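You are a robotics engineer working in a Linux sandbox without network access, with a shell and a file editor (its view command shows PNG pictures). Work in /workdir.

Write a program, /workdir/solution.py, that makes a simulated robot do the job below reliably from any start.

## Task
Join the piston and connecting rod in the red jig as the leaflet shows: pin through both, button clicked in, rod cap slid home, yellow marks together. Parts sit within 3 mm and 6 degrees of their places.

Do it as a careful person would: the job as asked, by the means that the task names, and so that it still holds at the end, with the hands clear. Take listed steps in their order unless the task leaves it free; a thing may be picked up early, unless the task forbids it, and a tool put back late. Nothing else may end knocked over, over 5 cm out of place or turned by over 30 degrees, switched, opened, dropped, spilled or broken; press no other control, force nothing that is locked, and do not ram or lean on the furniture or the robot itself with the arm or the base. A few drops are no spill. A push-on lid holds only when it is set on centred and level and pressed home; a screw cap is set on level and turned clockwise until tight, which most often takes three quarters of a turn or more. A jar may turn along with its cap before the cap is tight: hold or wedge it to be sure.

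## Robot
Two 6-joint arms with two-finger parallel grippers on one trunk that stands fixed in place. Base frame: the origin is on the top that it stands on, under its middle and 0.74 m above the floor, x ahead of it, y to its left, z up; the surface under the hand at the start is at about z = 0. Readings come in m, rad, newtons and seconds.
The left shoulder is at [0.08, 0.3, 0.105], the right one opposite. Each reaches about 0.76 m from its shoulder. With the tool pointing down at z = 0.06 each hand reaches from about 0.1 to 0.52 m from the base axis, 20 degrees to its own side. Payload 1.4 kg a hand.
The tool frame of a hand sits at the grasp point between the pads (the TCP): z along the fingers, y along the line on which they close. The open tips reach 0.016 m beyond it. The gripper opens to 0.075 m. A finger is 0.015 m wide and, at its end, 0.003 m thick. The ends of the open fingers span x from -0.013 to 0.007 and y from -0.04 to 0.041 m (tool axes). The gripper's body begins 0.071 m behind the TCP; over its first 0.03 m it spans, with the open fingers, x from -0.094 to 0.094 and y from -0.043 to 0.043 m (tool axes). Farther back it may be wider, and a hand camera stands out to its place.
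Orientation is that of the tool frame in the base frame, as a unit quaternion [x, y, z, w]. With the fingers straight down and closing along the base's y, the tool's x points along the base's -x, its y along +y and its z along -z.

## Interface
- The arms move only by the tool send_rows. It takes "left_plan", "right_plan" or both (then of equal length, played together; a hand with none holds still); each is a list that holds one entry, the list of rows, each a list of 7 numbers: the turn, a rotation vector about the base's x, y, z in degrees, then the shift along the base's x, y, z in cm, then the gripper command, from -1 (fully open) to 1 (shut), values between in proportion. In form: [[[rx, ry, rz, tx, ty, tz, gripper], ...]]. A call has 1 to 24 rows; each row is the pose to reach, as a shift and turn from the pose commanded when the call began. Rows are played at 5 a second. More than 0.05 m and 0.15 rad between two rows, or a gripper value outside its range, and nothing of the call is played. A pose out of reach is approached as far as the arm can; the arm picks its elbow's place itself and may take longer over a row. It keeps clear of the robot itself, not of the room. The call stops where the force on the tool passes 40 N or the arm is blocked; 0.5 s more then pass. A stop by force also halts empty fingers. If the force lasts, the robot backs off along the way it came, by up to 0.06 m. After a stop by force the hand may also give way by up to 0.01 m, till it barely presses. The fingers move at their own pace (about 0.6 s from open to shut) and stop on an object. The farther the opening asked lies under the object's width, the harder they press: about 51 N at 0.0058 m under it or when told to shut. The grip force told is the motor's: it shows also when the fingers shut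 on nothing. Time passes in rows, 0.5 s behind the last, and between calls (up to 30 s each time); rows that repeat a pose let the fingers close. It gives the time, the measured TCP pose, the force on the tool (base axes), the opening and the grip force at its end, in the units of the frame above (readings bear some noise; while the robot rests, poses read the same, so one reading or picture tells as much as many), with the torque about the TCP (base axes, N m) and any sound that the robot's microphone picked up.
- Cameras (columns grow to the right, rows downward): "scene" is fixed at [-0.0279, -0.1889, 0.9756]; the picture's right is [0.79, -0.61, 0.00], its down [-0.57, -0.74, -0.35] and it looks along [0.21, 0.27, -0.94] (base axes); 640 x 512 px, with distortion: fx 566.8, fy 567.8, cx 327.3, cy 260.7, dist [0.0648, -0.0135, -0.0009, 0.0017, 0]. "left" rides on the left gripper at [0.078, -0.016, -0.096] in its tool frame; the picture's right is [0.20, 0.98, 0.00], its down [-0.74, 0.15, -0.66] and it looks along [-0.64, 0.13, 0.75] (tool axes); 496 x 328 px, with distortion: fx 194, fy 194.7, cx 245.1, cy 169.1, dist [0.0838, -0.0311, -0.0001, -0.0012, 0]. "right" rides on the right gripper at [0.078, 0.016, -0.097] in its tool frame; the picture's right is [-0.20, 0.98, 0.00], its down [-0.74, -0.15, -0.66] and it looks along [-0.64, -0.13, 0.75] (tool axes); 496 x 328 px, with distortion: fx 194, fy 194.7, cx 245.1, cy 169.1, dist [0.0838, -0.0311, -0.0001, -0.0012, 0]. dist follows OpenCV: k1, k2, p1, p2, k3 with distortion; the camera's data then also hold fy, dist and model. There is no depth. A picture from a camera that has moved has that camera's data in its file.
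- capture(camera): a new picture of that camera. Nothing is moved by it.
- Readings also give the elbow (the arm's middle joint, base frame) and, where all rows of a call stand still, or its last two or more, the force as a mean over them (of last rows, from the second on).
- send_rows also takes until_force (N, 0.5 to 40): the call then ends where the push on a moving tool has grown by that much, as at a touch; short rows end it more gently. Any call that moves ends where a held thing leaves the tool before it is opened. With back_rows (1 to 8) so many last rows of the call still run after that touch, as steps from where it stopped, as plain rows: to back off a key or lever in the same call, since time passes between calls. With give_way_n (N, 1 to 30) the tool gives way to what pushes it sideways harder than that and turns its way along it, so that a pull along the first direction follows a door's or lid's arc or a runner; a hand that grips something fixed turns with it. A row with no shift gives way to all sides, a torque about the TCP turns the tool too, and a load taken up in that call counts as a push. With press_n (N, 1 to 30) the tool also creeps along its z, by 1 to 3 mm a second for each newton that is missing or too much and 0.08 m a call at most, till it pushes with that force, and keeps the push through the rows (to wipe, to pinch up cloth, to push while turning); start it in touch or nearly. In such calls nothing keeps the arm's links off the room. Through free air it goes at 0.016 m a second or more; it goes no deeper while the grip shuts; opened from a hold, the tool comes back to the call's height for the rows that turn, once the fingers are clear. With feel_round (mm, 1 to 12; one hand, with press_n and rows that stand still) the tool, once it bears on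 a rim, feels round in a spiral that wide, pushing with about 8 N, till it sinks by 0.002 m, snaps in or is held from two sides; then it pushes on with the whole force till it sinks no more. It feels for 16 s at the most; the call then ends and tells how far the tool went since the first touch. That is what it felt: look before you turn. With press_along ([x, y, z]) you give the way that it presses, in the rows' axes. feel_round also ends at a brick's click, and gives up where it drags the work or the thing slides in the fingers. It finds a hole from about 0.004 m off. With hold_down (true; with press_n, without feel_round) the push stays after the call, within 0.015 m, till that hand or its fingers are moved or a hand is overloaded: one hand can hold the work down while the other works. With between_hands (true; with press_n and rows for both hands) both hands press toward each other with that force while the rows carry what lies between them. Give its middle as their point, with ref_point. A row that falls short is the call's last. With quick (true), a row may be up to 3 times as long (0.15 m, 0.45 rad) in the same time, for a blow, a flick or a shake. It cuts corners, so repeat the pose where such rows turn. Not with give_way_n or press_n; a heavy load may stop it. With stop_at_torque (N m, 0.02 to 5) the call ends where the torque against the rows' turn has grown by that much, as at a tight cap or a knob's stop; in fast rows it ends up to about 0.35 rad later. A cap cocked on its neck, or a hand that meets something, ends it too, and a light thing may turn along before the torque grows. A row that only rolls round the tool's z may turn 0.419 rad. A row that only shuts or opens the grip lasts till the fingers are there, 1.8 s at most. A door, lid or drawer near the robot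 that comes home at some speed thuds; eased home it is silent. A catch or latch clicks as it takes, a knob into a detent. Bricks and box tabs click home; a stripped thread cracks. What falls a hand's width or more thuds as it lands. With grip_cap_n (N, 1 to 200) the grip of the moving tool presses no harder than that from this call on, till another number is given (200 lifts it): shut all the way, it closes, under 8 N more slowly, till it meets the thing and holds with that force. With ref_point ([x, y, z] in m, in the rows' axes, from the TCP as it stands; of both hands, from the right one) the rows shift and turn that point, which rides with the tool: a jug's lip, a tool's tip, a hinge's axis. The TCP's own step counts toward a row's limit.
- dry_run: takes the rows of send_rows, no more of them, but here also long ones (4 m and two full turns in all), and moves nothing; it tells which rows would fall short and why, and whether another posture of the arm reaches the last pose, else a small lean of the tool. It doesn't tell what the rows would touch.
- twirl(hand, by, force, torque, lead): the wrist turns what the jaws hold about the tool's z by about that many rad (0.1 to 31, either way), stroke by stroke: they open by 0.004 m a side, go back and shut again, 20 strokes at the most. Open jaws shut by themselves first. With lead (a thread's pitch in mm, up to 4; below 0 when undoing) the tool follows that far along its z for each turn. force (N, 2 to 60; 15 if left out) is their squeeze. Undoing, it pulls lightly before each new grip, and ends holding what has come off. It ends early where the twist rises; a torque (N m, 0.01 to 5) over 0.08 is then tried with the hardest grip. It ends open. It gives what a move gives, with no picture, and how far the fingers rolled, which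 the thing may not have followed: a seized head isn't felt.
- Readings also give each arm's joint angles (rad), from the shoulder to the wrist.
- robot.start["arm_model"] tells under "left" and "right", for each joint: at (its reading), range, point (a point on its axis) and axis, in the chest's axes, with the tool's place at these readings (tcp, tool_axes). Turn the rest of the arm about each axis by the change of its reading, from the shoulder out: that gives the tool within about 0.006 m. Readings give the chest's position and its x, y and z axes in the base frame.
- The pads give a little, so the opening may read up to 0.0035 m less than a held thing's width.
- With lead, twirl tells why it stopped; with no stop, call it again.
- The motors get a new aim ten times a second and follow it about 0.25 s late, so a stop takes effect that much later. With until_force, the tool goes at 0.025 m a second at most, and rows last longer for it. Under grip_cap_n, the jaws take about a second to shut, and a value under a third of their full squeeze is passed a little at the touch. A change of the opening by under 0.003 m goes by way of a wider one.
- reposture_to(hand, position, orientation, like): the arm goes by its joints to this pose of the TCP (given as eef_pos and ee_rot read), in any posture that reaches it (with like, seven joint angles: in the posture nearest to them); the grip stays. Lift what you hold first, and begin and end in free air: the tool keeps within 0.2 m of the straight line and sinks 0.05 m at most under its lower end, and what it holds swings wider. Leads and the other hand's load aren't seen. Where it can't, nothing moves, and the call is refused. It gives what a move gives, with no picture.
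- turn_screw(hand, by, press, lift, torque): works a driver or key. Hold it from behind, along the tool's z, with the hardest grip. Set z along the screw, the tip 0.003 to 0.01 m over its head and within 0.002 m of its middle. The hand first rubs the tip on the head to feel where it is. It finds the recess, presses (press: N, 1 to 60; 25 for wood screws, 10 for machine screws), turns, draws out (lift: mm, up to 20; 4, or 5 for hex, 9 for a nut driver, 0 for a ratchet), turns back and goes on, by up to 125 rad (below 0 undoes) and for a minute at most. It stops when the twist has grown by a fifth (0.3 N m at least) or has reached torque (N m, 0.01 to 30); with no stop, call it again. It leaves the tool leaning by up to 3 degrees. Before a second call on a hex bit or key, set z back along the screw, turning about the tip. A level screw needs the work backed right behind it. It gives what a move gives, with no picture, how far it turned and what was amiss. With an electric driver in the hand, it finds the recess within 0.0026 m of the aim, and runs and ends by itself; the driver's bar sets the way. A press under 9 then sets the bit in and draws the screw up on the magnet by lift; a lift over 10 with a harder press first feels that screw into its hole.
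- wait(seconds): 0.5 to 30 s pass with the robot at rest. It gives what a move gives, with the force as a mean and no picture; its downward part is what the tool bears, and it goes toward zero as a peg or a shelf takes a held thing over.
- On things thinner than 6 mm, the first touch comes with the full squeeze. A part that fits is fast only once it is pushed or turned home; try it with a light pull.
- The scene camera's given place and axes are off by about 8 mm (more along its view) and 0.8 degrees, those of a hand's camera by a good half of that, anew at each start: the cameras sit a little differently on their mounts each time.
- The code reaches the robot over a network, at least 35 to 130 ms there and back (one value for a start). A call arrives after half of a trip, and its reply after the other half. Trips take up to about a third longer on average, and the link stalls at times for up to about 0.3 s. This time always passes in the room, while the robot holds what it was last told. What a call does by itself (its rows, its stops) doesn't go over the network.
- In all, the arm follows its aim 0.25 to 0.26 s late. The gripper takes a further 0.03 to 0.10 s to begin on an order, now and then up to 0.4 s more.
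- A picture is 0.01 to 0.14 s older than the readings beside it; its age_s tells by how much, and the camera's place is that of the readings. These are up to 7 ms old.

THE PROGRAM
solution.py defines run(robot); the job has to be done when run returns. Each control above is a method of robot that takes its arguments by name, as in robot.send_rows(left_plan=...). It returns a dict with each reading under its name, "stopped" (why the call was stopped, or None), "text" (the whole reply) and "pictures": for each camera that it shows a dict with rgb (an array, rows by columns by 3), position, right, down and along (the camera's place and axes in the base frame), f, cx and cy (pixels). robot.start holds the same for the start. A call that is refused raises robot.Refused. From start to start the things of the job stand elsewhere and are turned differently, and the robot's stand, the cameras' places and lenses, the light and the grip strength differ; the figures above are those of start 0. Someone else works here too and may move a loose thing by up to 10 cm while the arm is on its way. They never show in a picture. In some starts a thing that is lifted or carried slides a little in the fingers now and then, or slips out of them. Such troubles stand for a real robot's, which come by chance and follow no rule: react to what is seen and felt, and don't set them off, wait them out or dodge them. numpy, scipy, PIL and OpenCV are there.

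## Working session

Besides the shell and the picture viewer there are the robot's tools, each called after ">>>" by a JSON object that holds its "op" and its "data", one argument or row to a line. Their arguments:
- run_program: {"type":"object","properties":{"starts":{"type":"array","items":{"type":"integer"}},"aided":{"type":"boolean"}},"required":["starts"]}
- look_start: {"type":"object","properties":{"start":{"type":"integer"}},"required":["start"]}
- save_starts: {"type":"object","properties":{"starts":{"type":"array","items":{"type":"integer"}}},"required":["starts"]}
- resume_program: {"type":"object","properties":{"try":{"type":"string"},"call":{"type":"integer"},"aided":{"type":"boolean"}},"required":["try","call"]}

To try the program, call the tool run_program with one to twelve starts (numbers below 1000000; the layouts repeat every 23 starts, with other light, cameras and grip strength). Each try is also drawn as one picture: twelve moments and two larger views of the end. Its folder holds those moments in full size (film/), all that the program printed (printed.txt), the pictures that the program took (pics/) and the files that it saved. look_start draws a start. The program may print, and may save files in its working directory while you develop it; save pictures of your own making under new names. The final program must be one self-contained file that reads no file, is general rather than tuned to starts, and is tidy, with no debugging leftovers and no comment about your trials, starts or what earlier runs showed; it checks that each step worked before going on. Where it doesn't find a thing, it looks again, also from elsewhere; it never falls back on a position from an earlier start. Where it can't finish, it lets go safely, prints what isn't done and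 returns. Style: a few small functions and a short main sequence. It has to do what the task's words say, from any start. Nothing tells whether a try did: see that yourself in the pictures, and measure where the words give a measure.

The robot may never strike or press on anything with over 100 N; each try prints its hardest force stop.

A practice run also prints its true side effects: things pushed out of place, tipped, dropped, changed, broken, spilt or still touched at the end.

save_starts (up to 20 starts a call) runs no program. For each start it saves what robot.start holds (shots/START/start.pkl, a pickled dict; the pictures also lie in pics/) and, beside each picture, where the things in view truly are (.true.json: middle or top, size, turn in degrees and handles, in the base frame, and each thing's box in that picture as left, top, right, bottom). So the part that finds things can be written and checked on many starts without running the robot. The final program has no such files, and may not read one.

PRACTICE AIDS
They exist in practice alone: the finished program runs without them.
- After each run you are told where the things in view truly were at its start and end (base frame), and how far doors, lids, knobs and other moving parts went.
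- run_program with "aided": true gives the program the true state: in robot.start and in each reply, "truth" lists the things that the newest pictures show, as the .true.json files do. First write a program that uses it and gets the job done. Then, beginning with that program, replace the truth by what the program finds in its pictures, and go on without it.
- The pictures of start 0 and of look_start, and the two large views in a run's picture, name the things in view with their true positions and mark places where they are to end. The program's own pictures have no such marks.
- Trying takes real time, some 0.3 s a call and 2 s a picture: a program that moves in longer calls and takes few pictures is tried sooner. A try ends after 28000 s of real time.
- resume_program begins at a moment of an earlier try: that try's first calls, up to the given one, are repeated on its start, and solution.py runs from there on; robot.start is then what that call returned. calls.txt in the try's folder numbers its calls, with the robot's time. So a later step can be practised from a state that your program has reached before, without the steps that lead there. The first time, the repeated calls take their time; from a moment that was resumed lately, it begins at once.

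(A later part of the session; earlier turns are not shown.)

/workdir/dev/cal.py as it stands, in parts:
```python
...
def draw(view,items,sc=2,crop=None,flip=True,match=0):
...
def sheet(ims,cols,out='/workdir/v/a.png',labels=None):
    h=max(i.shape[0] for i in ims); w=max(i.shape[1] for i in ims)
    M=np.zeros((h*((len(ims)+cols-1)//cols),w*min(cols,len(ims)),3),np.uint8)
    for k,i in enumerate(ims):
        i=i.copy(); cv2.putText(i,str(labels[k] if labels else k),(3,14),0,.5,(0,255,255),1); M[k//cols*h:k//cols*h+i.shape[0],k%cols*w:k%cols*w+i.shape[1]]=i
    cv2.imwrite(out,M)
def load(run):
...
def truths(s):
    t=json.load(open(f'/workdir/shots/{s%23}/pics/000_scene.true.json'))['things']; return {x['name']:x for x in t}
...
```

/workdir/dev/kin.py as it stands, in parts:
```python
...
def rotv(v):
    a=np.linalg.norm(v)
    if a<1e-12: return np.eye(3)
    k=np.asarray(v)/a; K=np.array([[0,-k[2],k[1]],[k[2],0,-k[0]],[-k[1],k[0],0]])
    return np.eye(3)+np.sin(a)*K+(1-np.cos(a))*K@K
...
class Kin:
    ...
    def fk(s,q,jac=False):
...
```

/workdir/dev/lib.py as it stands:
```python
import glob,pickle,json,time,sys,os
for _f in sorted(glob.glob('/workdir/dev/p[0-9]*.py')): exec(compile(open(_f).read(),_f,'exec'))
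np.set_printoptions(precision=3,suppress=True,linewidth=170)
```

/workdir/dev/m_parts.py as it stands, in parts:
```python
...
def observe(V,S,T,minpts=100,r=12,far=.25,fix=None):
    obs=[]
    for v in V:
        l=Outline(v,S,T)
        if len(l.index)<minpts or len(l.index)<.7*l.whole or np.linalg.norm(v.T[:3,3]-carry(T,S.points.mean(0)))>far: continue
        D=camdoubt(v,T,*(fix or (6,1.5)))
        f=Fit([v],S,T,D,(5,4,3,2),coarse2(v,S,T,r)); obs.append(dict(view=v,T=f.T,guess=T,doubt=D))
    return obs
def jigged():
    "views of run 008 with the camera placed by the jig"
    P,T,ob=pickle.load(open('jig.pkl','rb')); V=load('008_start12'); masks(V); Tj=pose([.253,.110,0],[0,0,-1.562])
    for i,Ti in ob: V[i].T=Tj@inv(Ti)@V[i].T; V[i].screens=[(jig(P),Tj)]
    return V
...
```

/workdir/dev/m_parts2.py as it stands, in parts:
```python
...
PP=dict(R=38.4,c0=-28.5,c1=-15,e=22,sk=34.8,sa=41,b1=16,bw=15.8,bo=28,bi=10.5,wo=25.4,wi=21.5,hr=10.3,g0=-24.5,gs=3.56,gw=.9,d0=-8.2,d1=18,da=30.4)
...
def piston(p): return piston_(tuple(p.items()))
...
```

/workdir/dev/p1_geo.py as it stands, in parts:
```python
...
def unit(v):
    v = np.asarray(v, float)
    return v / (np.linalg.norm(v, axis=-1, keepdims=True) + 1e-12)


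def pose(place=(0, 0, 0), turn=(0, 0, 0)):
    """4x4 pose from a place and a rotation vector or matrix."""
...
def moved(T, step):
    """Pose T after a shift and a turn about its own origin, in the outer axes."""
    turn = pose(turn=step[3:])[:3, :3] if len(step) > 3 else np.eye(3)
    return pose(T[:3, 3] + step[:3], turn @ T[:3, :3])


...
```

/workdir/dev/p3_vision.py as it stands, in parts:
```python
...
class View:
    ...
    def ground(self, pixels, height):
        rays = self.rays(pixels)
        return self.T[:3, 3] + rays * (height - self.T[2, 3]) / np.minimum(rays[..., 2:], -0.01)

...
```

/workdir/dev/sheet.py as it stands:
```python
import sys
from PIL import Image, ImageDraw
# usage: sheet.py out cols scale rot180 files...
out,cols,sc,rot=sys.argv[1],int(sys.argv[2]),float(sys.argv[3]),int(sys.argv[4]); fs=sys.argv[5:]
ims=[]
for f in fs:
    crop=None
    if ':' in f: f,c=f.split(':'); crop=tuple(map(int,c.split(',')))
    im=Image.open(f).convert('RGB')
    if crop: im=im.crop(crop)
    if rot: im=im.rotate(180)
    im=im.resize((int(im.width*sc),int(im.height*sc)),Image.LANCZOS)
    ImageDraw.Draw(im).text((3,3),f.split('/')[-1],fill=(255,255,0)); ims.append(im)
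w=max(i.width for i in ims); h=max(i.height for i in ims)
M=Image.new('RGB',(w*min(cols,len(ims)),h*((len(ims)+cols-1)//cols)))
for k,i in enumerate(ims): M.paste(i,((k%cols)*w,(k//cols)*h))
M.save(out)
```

View /workdir/v/a.png

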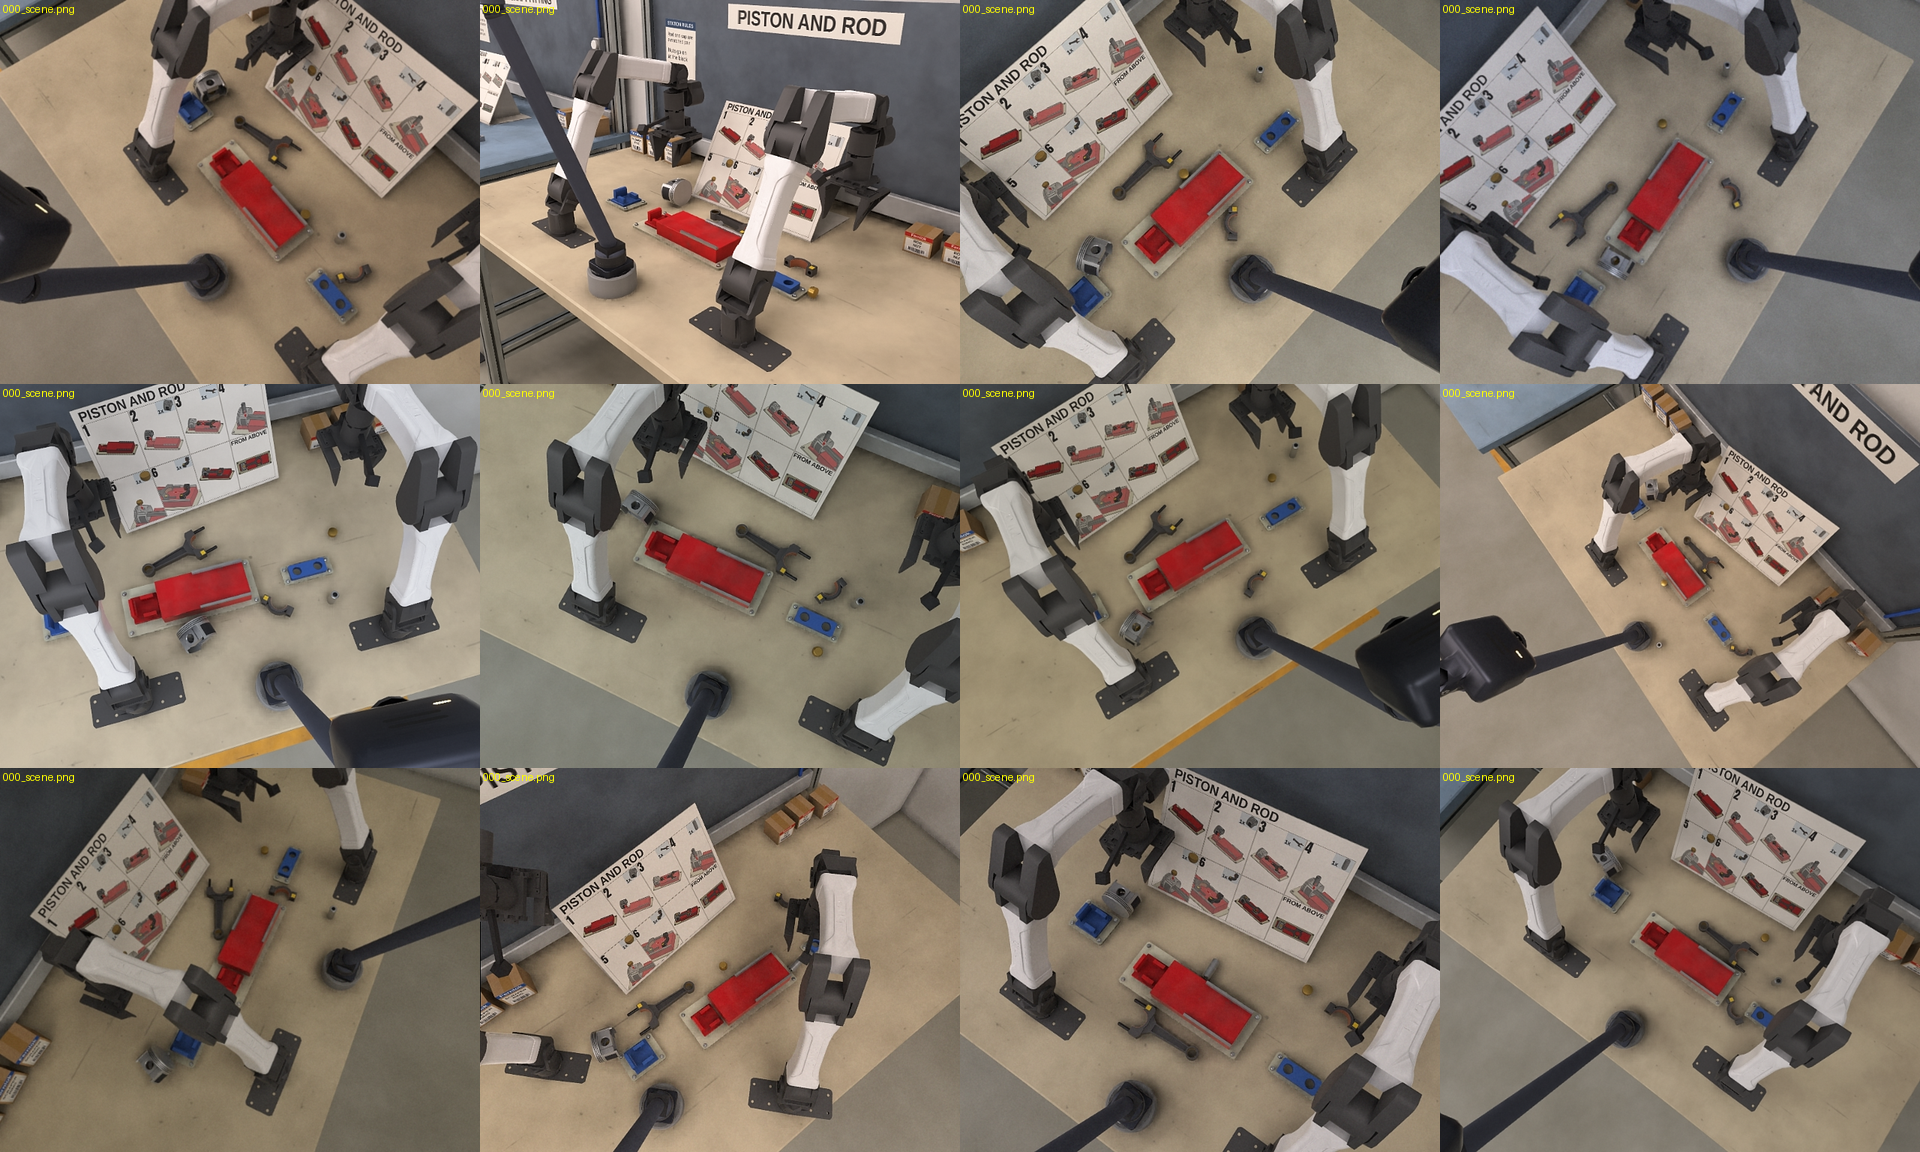

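View /workdir/v/b.png

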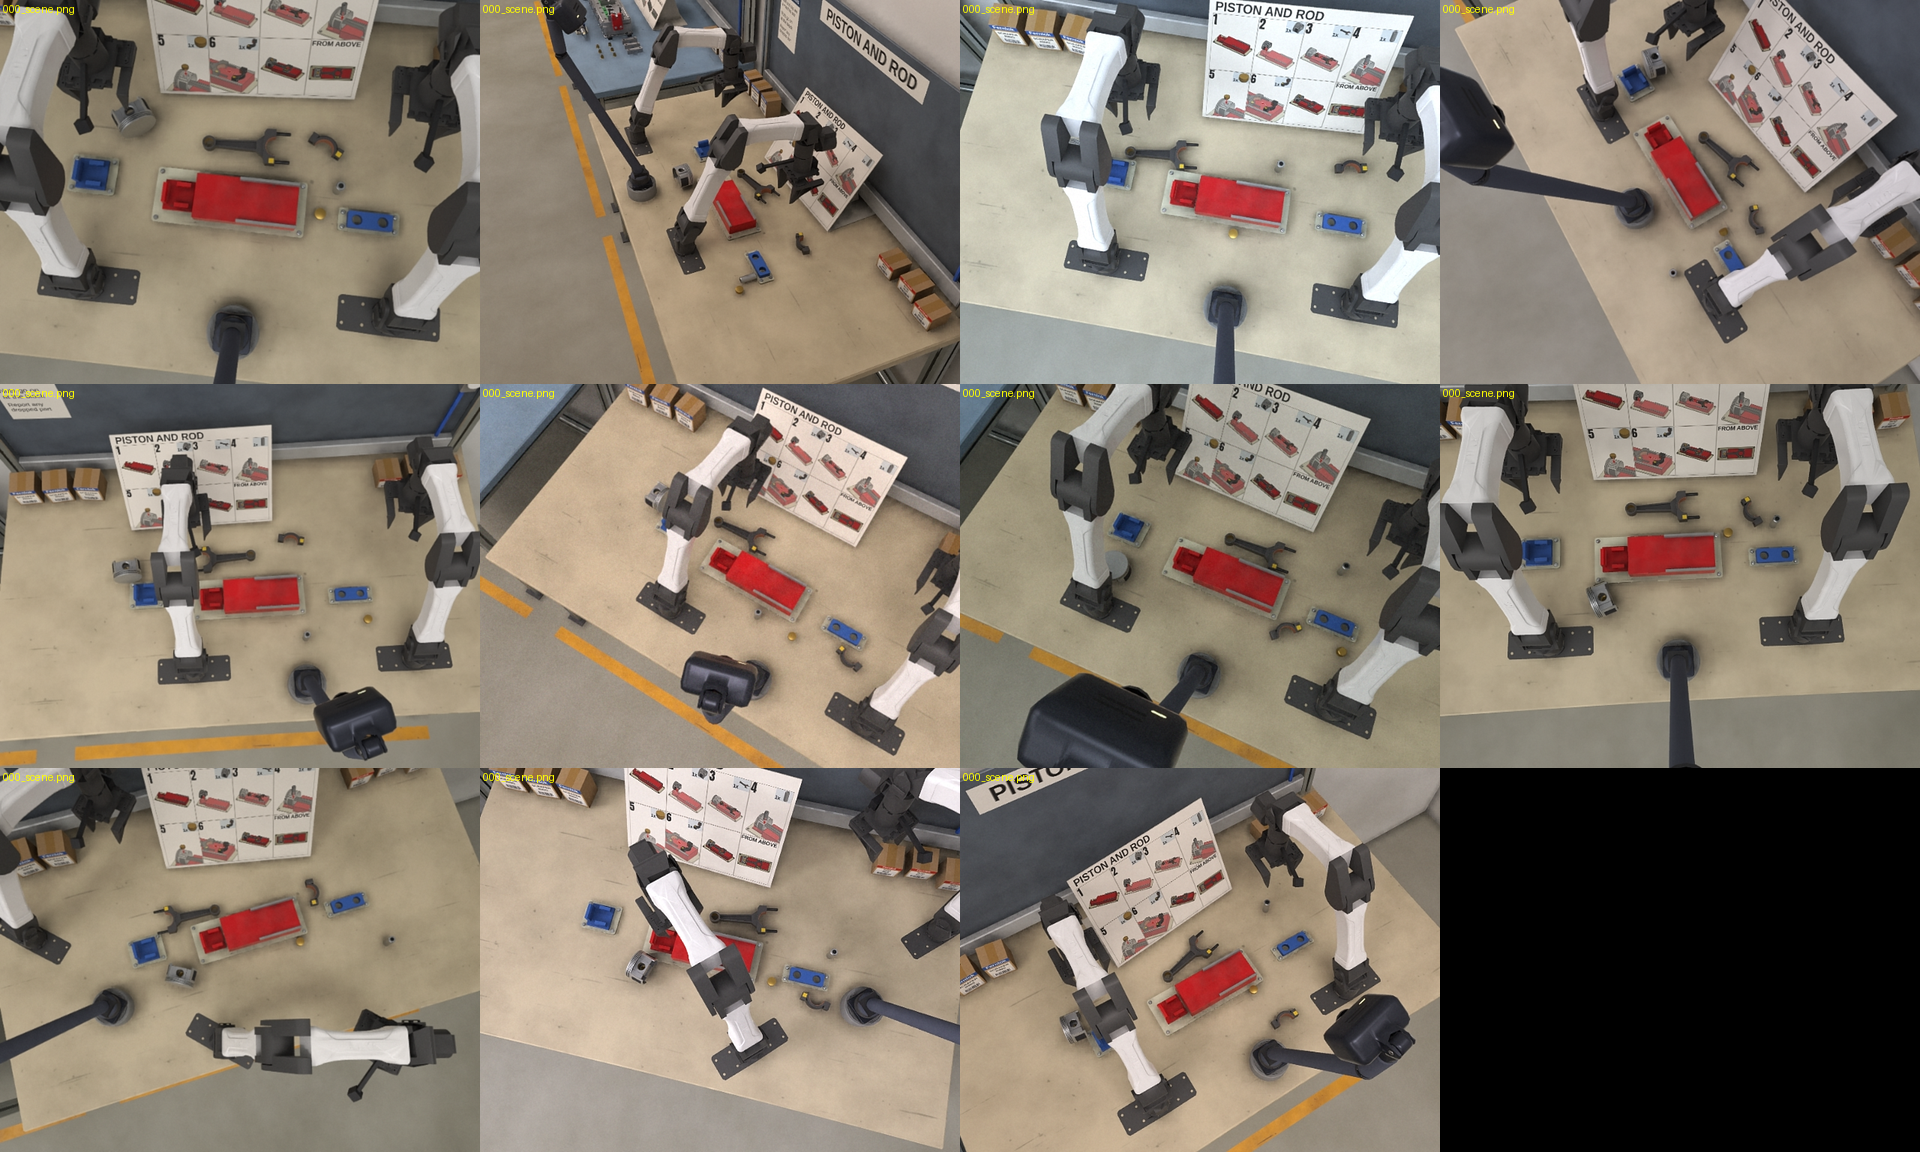

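```bash
cd /workdir/dev
python - <<'E'
from lib import *
from kin import Kin
for s in (0,9,15,20):
    st=pickle.load(open(f'../shots/{s}/start.pkl','rb'))
    for n in ('left','right'):
        print(s,n,np.array(st[n+'_joint angles']),np.array(st[n+'_eef_pos']))
st=pickle.load(open(f'../shots/0/start.pkl','rb'))
for n in ('left','right'):
    K=Kin(st,n); print(n,K.at,K.lim.T)
    q=np.array([0,0,np.pi/2,0,np.pi/2,0.]); R=np.eye(3); t=np.zeros(3)
    from kin import rotv
    for i in range(6):
        print(i,(R@K.ax[i]).round(4),((R@K.pt[i]+t)*1000).round(1))
        Ri=rotv(K.ax[i]*(q[i]-K.at[i])); t=t+R@(K.pt[i]-Ri@K.pt[i]); R=R@Ri
    print(K.fk(q).round(4))
print(st['arm_model']['left'].keys(), st.keys())
E
python - <<'E'
import json
for s in range(23):
    d={}
    for c in ('scene','left','right'):
        for x in json.load(open(f'/workdir/shots/{s}/pics/000_{c}.true.json'))['things']:
            if x['name'] not in ('piston','connecting rod','gudgeon pin','pin button','rod cap'): d[(x['name'][:8],*x['centre'][:2])]=(x['yaw'],x['size'][2])
    print(s,' '.join(f'{k[0][:3]}({k[1]:.2f},{k[2]:.2f},{v[0]:.0f})' for k,v in sorted(d.items())))
E
```

```text
0 left [0.012 0.433 0.    1.333 1.368 1.552 0.017] [0.4   0.292 0.116]
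0 right [0.009 0.447 0.    1.288 1.415 1.55  0.016] [ 0.4   -0.293  0.122]
9 left [ 0.014 -0.171  0.     1.302  1.503  1.557  0.023] [0.31  0.293 0.293]
9 right [0.012 0.445 0.    1.286 1.41  1.553 0.016] [ 0.401 -0.292  0.123]
15 left [0.012 0.072 0.    1.749 1.316 1.55  0.021] [0.309 0.293 0.126]
15 right [0.009 0.443 0.    1.286 1.417 1.552 0.019] [ 0.399 -0.293  0.124]
20 left [0.208 0.431 0.    1.297 1.415 1.55  0.199] [0.388 0.219 0.126]
20 right [-1.087  0.393  0.     1.388  1.377  1.573 -1.066] [ 0.187 -0.627  0.117]
left [0.013 0.434 1.333 1.369 1.552 0.017] [[-2.583 -1.536  0.035 -1.536  0.035 -2.059]
 [ 3.019  2.059  3.054  1.536  3.107  2.059]]
0 [ 0.  0. -1.] [ 59.9 300.   64. ]
1 [0. 1. 0.] [ 79.9 300.  104.9]
2 [ 0.  1. -0.] [ 79.9 300.  368.9]
3 [ 0.  1. -0.] [324.9 300.  428.9]
4 [-0.  0.  1.] [399.  300.  468.4]
5 [-1.  0.  0.] [434.2 300.  428.8]
[[-0.     0.     1.     0.565]
 [-0.     1.    -0.     0.3  ]
 [-1.    -0.    -0.     0.385]
 [ 0.     0.     0.     1.   ]]
right [0.009 0.447 1.287 1.416 1.551 0.015] [[-2.583 -1.536  0.035 -1.536  0.035 -2.059]
 [ 3.019  2.059  3.054  1.536  3.107  2.059]]
0 [0. 0. 1.] [  59.9 -300.    64. ]
1 [-0.  1.  0.] [  79.9 -300.   104.9]
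2 [-0.  1. -0.] [  79.9 -300.   369. ]
3 [-0.  1. -0.] [ 324.9 -299.9  428.9]
4 [-0. -0. -1.] [ 398.9 -300.   468.4]
5 [ 1.  0. -0.] [ 434.3 -299.9  428.8]
[[-0.    -0.     1.     0.565]
 [ 0.     1.     0.    -0.3  ]
 [-1.     0.    -0.     0.385]
 [ 0.     0.     0.     1.   ]]
dict_keys(['at', 'range', 'point', 'axis', 'slides', 'tcp', 'tool_axes']) dict_keys(['stopped', 'text', 'time_s', 'left_eef_pos', 'left_ee_rot', 'left_contact_force', 'left_torque', 'left_gripper_width', 'left_gripper_force', 'left_joint angles', 'left_elbow', 'right_eef_pos', 'right_ee_rot', 'right_contact_force', 'right_torque', 'right_gripper_width', 'right_gripper_force', 'right_joint angles', 'right_elbow', 'chest position', 'chest axes', 'pictures', 'arm_model'])
0 lea(0.53,0.11,-88) rod(0.56,-0.53,-86) rod(0.56,-0.35,-88) rod(0.57,-0.44,-87) scr(0.57,0.54,-96) scr(0.57,0.63,-86)
1 lea(0.55,0.02,-89) rod(0.61,-0.57,-86) rod(0.61,-0.40,-88) rod(0.62,-0.49,-87) scr(0.62,0.68,-87) scr(0.62,0.49,-96) scr(0.62,0.58,-86)
2 lea(0.52,0.02,-87) rod(0.56,-0.62,-86) rod(0.56,-0.45,-88) rod(0.57,-0.54,-87) scr(0.57,0.62,-87) scr(0.57,0.44,-96) scr(0.57,0.53,-86)
3 lea(0.59,0.05,-91) rod(0.61,-0.62,-86) rod(0.61,-0.45,-88) rod(0.62,-0.54,-87) scr(0.62,0.62,-87) scr(0.62,0.44,-96) scr(0.62,0.53,-86)
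4 lea(0.58,0.06,-83) rod(0.61,-0.47,-86) rod(0.61,-0.30,-88) rod(0.62,-0.39,-87) scr(0.62,0.59,-96)
5 lea(0.58,0.15,-95) rod(0.61,-0.30,-88) rod(0.62,-0.39,-87) scr(0.62,0.59,-96)
6 lea(0.58,0.07,-83) rod(0.61,-0.57,-86) rod(0.61,-0.40,-88) rod(0.62,-0.49,-87) scr(0.62,0.68,-87) scr(0.62,0.49,-96) scr(0.62,0.58,-86)
7 lea(0.57,0.07,-79) rod(0.61,-0.47,-86) rod(0.61,-0.30,-88) rod(0.62,-0.39,-87) scr(0.62,0.59,-96)
8 lea(0.57,0.04,-94) rod(0.61,-0.57,-86) rod(0.61,-0.40,-88) scr(0.62,0.68,-87) scr(0.62,0.49,-96) scr(0.62,0.58,-86)
9 lea(0.48,0.10,-37) scr(0.17,0.50,-41) scr(0.24,0.43,-51)
10 lea(0.55,0.08,-84) rod(0.61,-0.57,-86) rod(0.61,-0.40,-88) scr(0.62,0.68,-87) scr(0.62,0.58,-86)
11 lea(0.58,-0.01,-86) rod(0.61,-0.62,-86) rod(0.61,-0.45,-88) rod(0.62,-0.54,-87) scr(0.62,0.62,-87) scr(0.62,0.44,-96)
12 lea(0.59,0.01,-86) rod(0.61,-0.57,-86) rod(0.61,-0.40,-88) scr(0.62,0.68,-87) scr(0.62,0.49,-96) scr(0.62,0.58,-86)
13 lea(0.59,-0.18,-86) rod(0.61,-0.60,-88) scr(0.62,0.47,-87) scr(0.62,0.29,-96) scr(0.62,0.38,-86)
14 lea(0.58,-0.07,-87) rod(0.61,-0.57,-86) rod(0.61,-0.40,-88) scr(0.62,0.68,-87) scr(0.62,0.49,-96) scr(0.62,0.58,-86)
15 lea(0.48,0.03,-84) rod(0.51,-0.57,-86) rod(0.51,-0.40,-88) rod(0.52,-0.49,-87) scr(0.52,0.68,-87) scr(0.52,0.58,-86)
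16 lea(0.58,0.27,-89) rod(0.61,-0.47,-86) rod(0.61,-0.30,-88) rod(0.62,-0.39,-87) scr(0.62,0.59,-96)
17 lea(0.59,0.15,-90) rod(0.61,-0.30,-88) rod(0.62,-0.39,-87) scr(0.62,0.59,-96)
18 lea(0.57,0.08,-93) rod(0.61,-0.57,-86) rod(0.61,-0.40,-88) scr(0.62,0.68,-87) scr(0.62,0.49,-96) scr(0.62,0.58,-86)
19 lea(0.56,-0.02,-91) rod(0.61,-0.57,-86) rod(0.61,-0.40,-88) scr(0.62,0.68,-87) scr(0.62,0.49,-96) scr(0.62,0.58,-86)
20 lea(0.61,-0.04,-57) scr(0.24,0.43,-41) scr(0.31,0.36,-51)
21 lea(0.62,0.08,-139) rod(0.17,-0.41,-131) rod(0.24,-0.36,-132) rod(0.29,-0.29,-133)
22 lea(0.56,0.02,-83) rod(0.61,-0.57,-86) rod(0.61,-0.40,-88) scr(0.62,0.68,-87) scr(0.62,0.49,-96) scr(0.62,0.58,-86)
```

>>> {"op": "save_starts", "data": {
  "starts": [23,24,32,43,44,41]
}}

```text
shots/23: start.pkl, pics/000_scene.true.json, pics/000_right.true.json, pics/000_left.true.json
shots/24: start.pkl, pics/000_scene.true.json, pics/000_right.true.json, pics/000_left.true.json
shots/32: start.pkl, pics/000_scene.true.json, pics/000_right.true.json, pics/000_left.true.json
shots/43: start.pkl, pics/000_scene.true.json, pics/000_right.true.json, pics/000_left.true.json
shots/44: start.pkl, pics/000_scene.true.json, pics/000_right.true.json, pics/000_left.true.json
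shots/41: start.pkl, pics/000_scene.true.json, pics/000_right.true.json, pics/000_left.true.json
```

```bash
cd /workdir/dev; python - <<'E'
import json,pickle,numpy as np
for s in (23,24,32,43,44,41):
  for k in (s%23,s):
    d={}
    for c in ('scene','left','right'):
        for x in json.load(open(f'/workdir/shots/{k}/pics/000_{c}.true.json'))['things']: d[x['name']]=x
    st=pickle.load(open(f'../shots/{k}/start.pkl','rb'))
    print(k,' | '.join(f"{n[:3] if n!='pin button' else 'btn'} {d[n]['centre'][0]:.3f} {d[n]['centre'][1]:.3f} y{d[n]['yaw']:.0f} t{d[n]['tilt']}" if n in d else n+'?' for n in ('piston','connecting rod','gudgeon pin','pin button','rod cap','leaflet')),np.round(st['pictures']['scene']['position'],2))
E
python sheet.py ../v/a.png 3 0.9 0 $(for s in 23 24 32 43 44 41; do echo ../shots/$s/pics/000_scene.png; done)
```

```text
0 pis 0.299 0.383 y-102 t1 | con 0.324 0.192 y-76 t0 | gud 0.293 -0.118 y116 t0 | btn 0.273 -0.024 y71 t3 | rod 0.263 -0.201 y-110 t0 | lea 0.531 0.108 y-88 t0 [-0.03 -0.19  0.98]
23 pis 0.299 0.383 y-102 t1 | con 0.324 0.192 y-76 t0 | gud 0.293 -0.118 y116 t0 | btn 0.273 -0.024 y71 t3 | rod 0.263 -0.201 y-110 t0 | lea 0.531 0.108 y-88 t0 [ 0.04 -0.17  1.  ]
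1 pis 0.383 0.226 y93 t1 | con 0.384 -0.002 y-93 t0 | gud 0.337 0.027 y90 t90 | btn 0.261 -0.326 y1 t90 | rod 0.336 -0.246 y0 t0 | lea 0.545 0.022 y-89 t0 [-0.52 -0.8   0.61]
24 pis 0.383 0.226 y93 t1 | con 0.384 -0.002 y-93 t0 | gud 0.337 0.027 y90 t90 | btn 0.261 -0.326 y1 t90 | rod 0.336 -0.246 y0 t0 | lea 0.545 0.022 y-89 t0 [ 0.04 -0.07  0.97]
9 pis 0.120 0.161 y-63 t1 | con 0.246 0.047 y134 t0 | gud 0.409 -0.291 y-127 t90 | btn 0.376 -0.092 y80 t180 | rod 0.602 -0.250 y165 t0 | lea 0.485 0.104 y-37 t0 [-0.02 -0.14  0.99]
32 pis 0.120 0.161 y-63 t1 | con 0.246 0.047 y134 t0 | gud 0.409 -0.291 y-127 t90 | btn 0.376 -0.092 y80 t180 | rod 0.602 -0.250 y165 t0 | lea 0.485 0.104 y-37 t0 [-1.04  0.01  1.1 ]
20 pis 0.159 -0.121 y15 t1 | con 0.318 -0.046 y131 t0 | gud 0.514 -0.575 y-128 t0 | btn 0.402 -0.361 y133 t0 | rod 0.548 -0.328 y-49 t0 | lea 0.609 -0.044 y-57 t0 [ 0.12 -0.35  1.09]
43 pis 0.159 -0.121 y15 t1 | con 0.318 -0.046 y131 t0 | gud 0.514 -0.575 y-128 t0 | btn 0.402 -0.361 y133 t0 | rod 0.548 -0.328 y-49 t0 | lea 0.609 -0.044 y-57 t0 [ 0.04 -0.42  1.06]
21 pis 0.382 0.431 y-150 t1 | con 0.363 0.130 y-125 t0 | gud 0.155 -0.015 y87 t0 | btn 0.177 0.158 y30 t0 | rod 0.071 0.094 y125 t0 | lea 0.623 0.084 y-139 t0 [0.1  0.35 1.06]
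44 pis 0.382 0.431 y-150 t1 | con 0.363 0.130 y-125 t0 | gud 0.155 -0.015 y87 t0 | btn 0.177 0.158 y30 t0 | rod 0.071 0.094 y125 t0 | lea 0.623 0.084 y-139 t0 [0.1  0.35 1.06]
18 pis 0.159 0.305 y5 t90 | con 0.357 -0.012 y-89 t0 | gud 0.384 -0.228 y-117 t0 | btn 0.187 -0.288 y-70 t180 | rod 0.184 -0.147 y41 t0 | lea 0.571 0.077 y-93 t0 [-0.08 -0.06  0.96]
41 pis 0.159 0.305 y5 t90 | con 0.357 -0.012 y-89 t0 | gud 0.384 -0.228 y-117 t0 | btn 0.187 -0.288 y-70 t180 | rod 0.184 -0.147 y41 t0 | lea 0.571 0.077 y-93 t0 [-0.02 -0.08  0.98]
```

View /workdir/v/a.png

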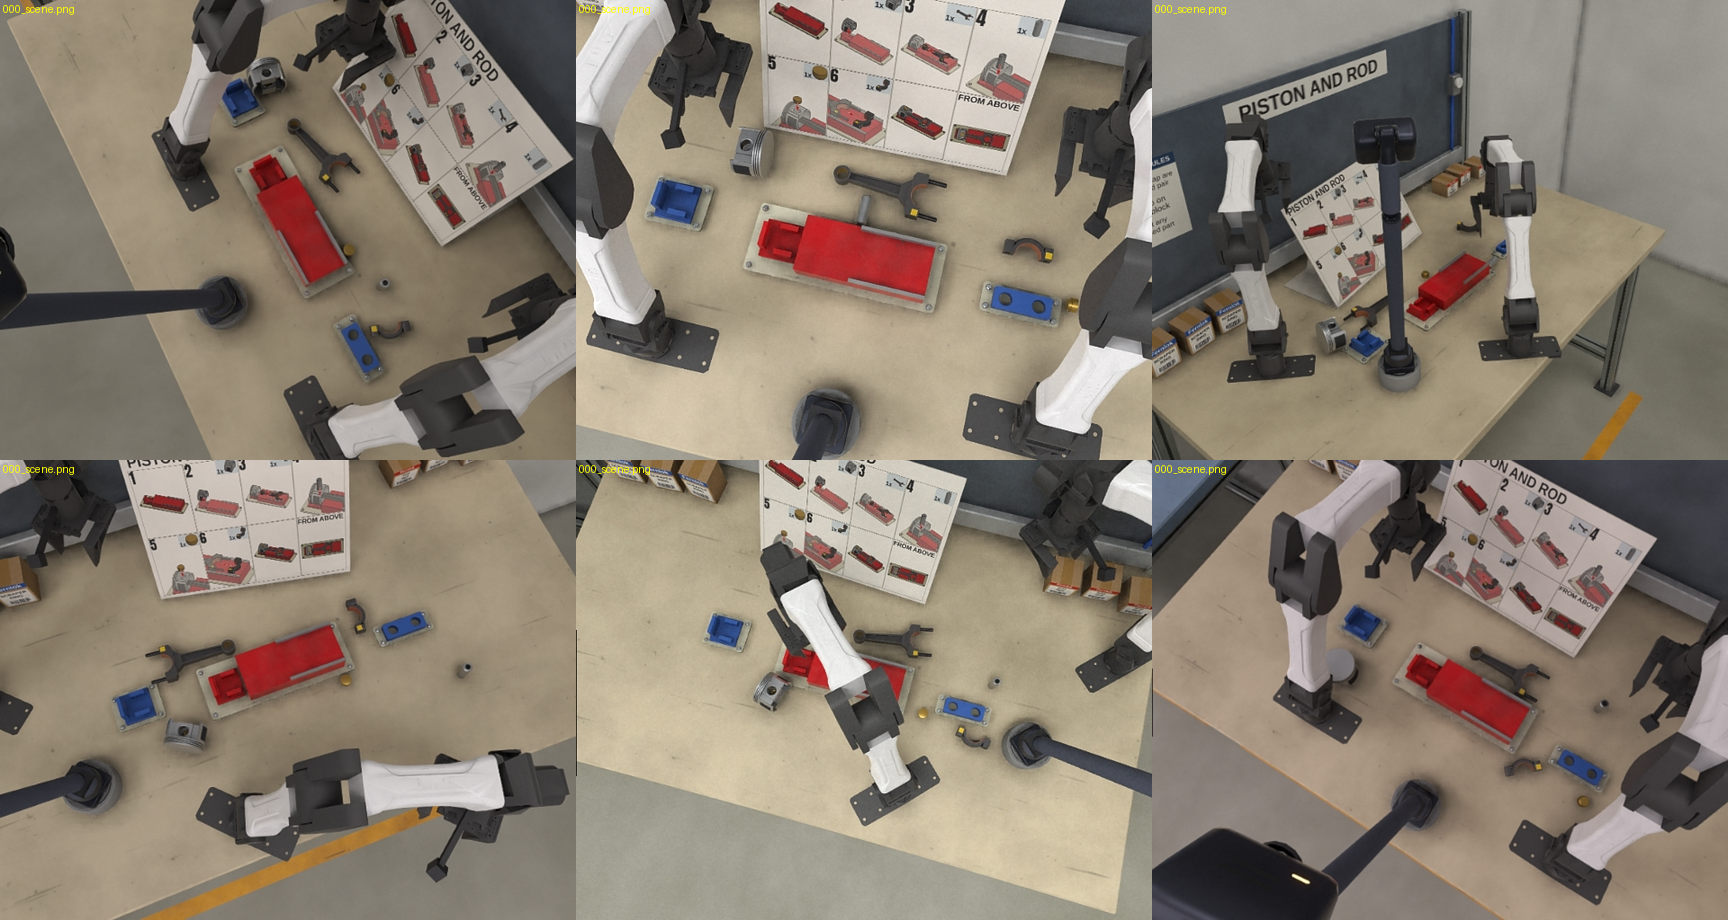

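```bash
cd /workdir/dev; cat > m3.py <<'E'
from m_parts2 import *
PP.update(c0=-27.1,c1=-15.6,e=22.2,sk=34.9,b1=16.2,bi=10.45,hr=10.25,g0=-25.27,gs=3.55,gw=.97,d0=-8.5,d1=18.2)
V1=load('009_start1'); V5=load('009_start5'); t1=truths(1); t5=truths(5)
obs=[]
for VV,tt in ((V1,t1),(V5,t5)):
    T=pose(tt['piston']['centre'],[0,0,tt['piston']['yaw']*DEG])@pose([.003,0,0]); oo=observe([v for v in VV if v.arm=='left'],piston(PP),T,r=21,fix=(8,2.5))
    for o in oo:
        v=o['view']; ray=unit(T[:3,3]-v.T[:3,3])
        f=max((Fit([v],piston(PP),T,o['doubt'],(4,3,2,2),moved(o['T'],ray*d*MM+o['T'][:3,0]*a*MM)) for d in (-6,0,6) for a in (-3.5,0,3.5)),key=lambda f:f.score); o['T']=f.T; o['score']=f.score
    obs+=oo
print([round(o['score'],2) for o in obs])
obs.sort(key=lambda o:np.linalg.norm(o['view'].T[:3,3]-o['T'][:3,3]))
pickle.dump([(o['view'].p,o['T']) for o in obs],open('pis.pkl','wb'))
S=piston(PP)
sheet([draw(o['view'],it,3.4,(o['T'][:3,3],70)) for it0 in (0,1) for o in obs[0:8:2] for it in [[(S,o['T'])]*it0]],4)
E
python m3.py
```

```text
[np.float64(0.61), np.float64(0.55), np.float64(0.52), np.float64(0.36), np.float64(0.54), np.float64(0.43), np.float64(0.6), np.float64(0.59), np.float64(0.53), np.float64(0.55), np.float64(0.51), np.float64(0.55), np.float64(0.56), np.float64(0.53), np.float64(0.64), np.float64(0.65), np.float64(0.46), np.float64(0.39), np.float64(0.48), np.float64(0.35), np.float64(0.59), np.float64(0.49), np.float64(0.51), np.float64(0.61), np.float64(0.61)]
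```

View /workdir/v/a.png

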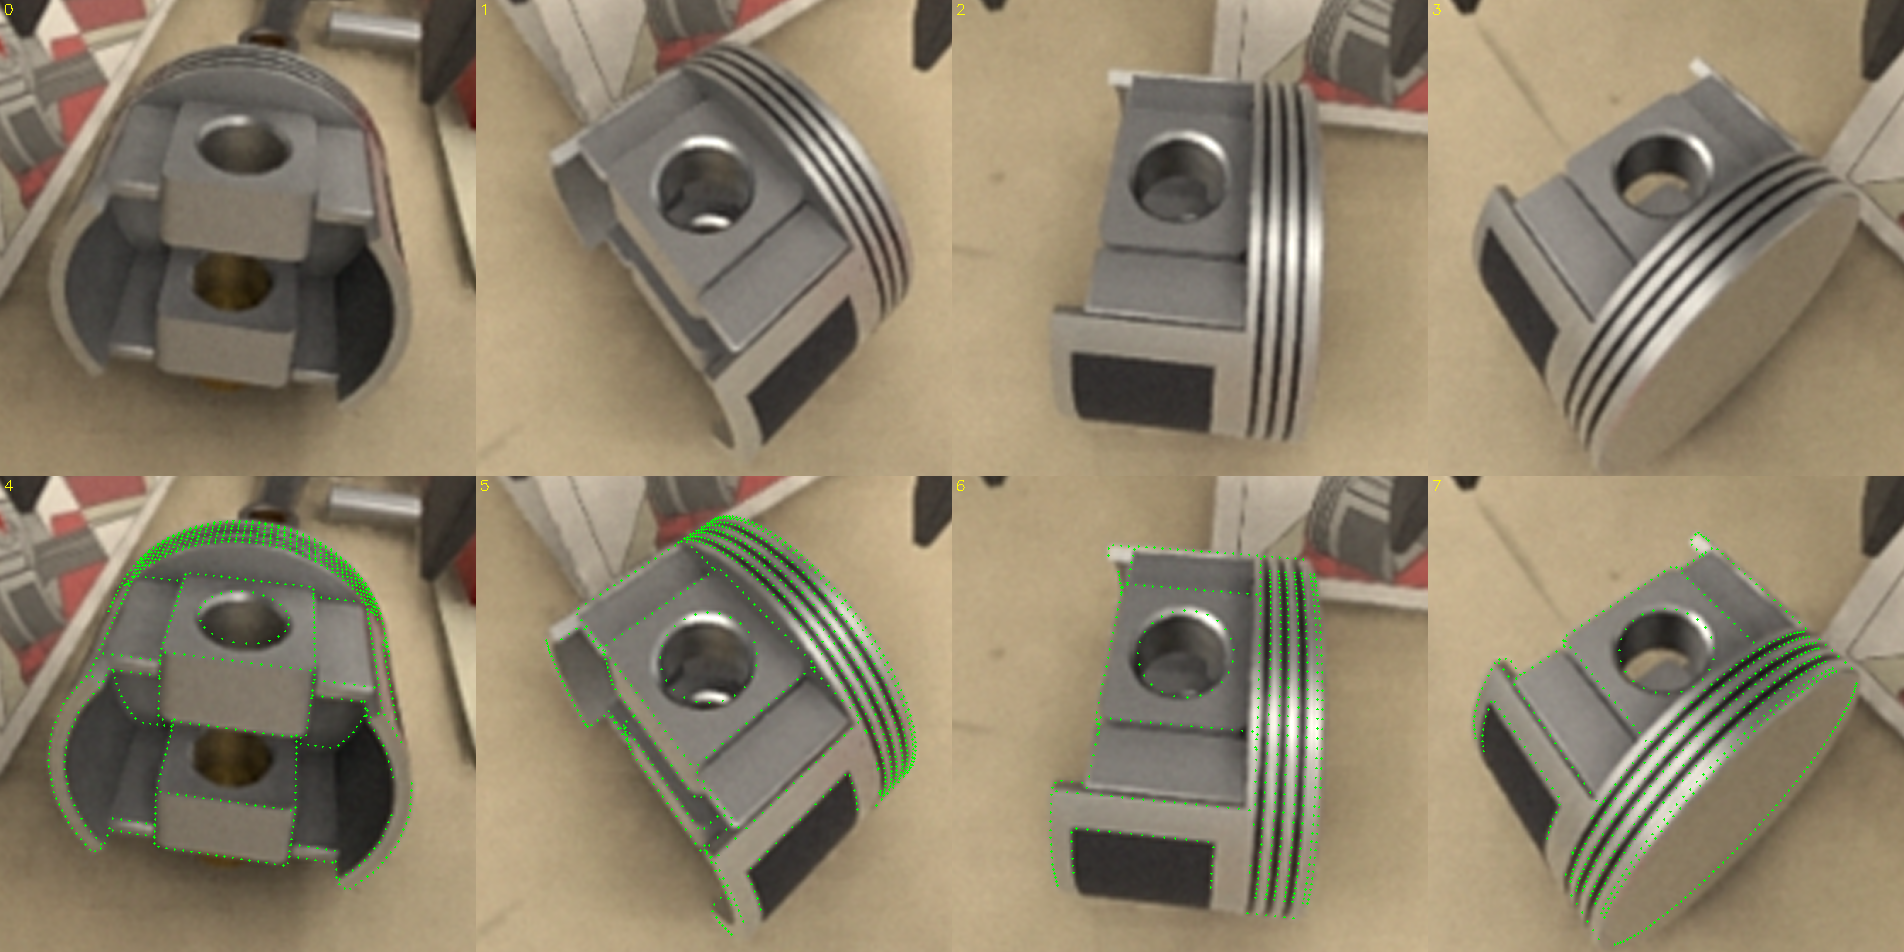

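```bash
cd /workdir/dev; cat > m4.py <<'E'
from m_parts2 import *
V=jigged(); V1=load('009_start1'); V5=load('009_start5')
c=[]
for v in V+V1+V5:
    n,l,st,ce=cv2.connectedComponentsWithStats((v.paints[BLUE]>.5).astype(np.uint8)*v.open)
    for k in range(1,n):
        if st[k,4]>500 and st[k,0]>3 and st[k,1]>3 and st[k,0]+st[k,2]<490: c.append((st[k,4],v,v.ground(ce[k],.015)))
for sg in (1,-1): print([(a,p.round(2)) for a,v,p in sorted(c,key=lambda x:-x[0]) if p[1]*sg>0][:8])
sheet([draw(v,[],3,(p,75)) for sg in (1,-1) for a,v,p in [x for x in sorted(c,key=lambda x:-x[0]) if x[2][1]*sg>0][:8:2]],4)
E
python m4.py
```

```text
[(np.int32(7395), array([0.28, 0.44, 0.02])), (np.int32(6361), array([0.27, 0.43, 0.01])), (np.int32(4732), array([0.27, 0.33, 0.02])), (np.int32(3886), array([0.27, 0.33, 0.01])), (np.int32(3748), array([0.27, 0.33, 0.02])), (np.int32(3591), array([0.27, 0.33, 0.01])), (np.int32(2846), array([0.26, 0.33, 0.02])), (np.int32(2743), array([-0.62,  0.28,  0.02]))]
[(np.int32(9140), array([ 0.25, -0.24,  0.02])), (np.int32(6826), array([ 0.25, -0.25,  0.02])), (np.int32(6717), array([ 0.27, -0.13,  0.02])), (np.int32(5270), array([ 0.25, -0.25,  0.01])), (np.int32(5255), array([ 0.26, -0.28,  0.02])), (np.int32(4474), array([ 0.25, -0.14,  0.02])), (np.int32(4375), array([ 0.24, -0.25,  0.02])), (np.int32(4126), array([ 0.25, -0.25,  0.02]))]
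```

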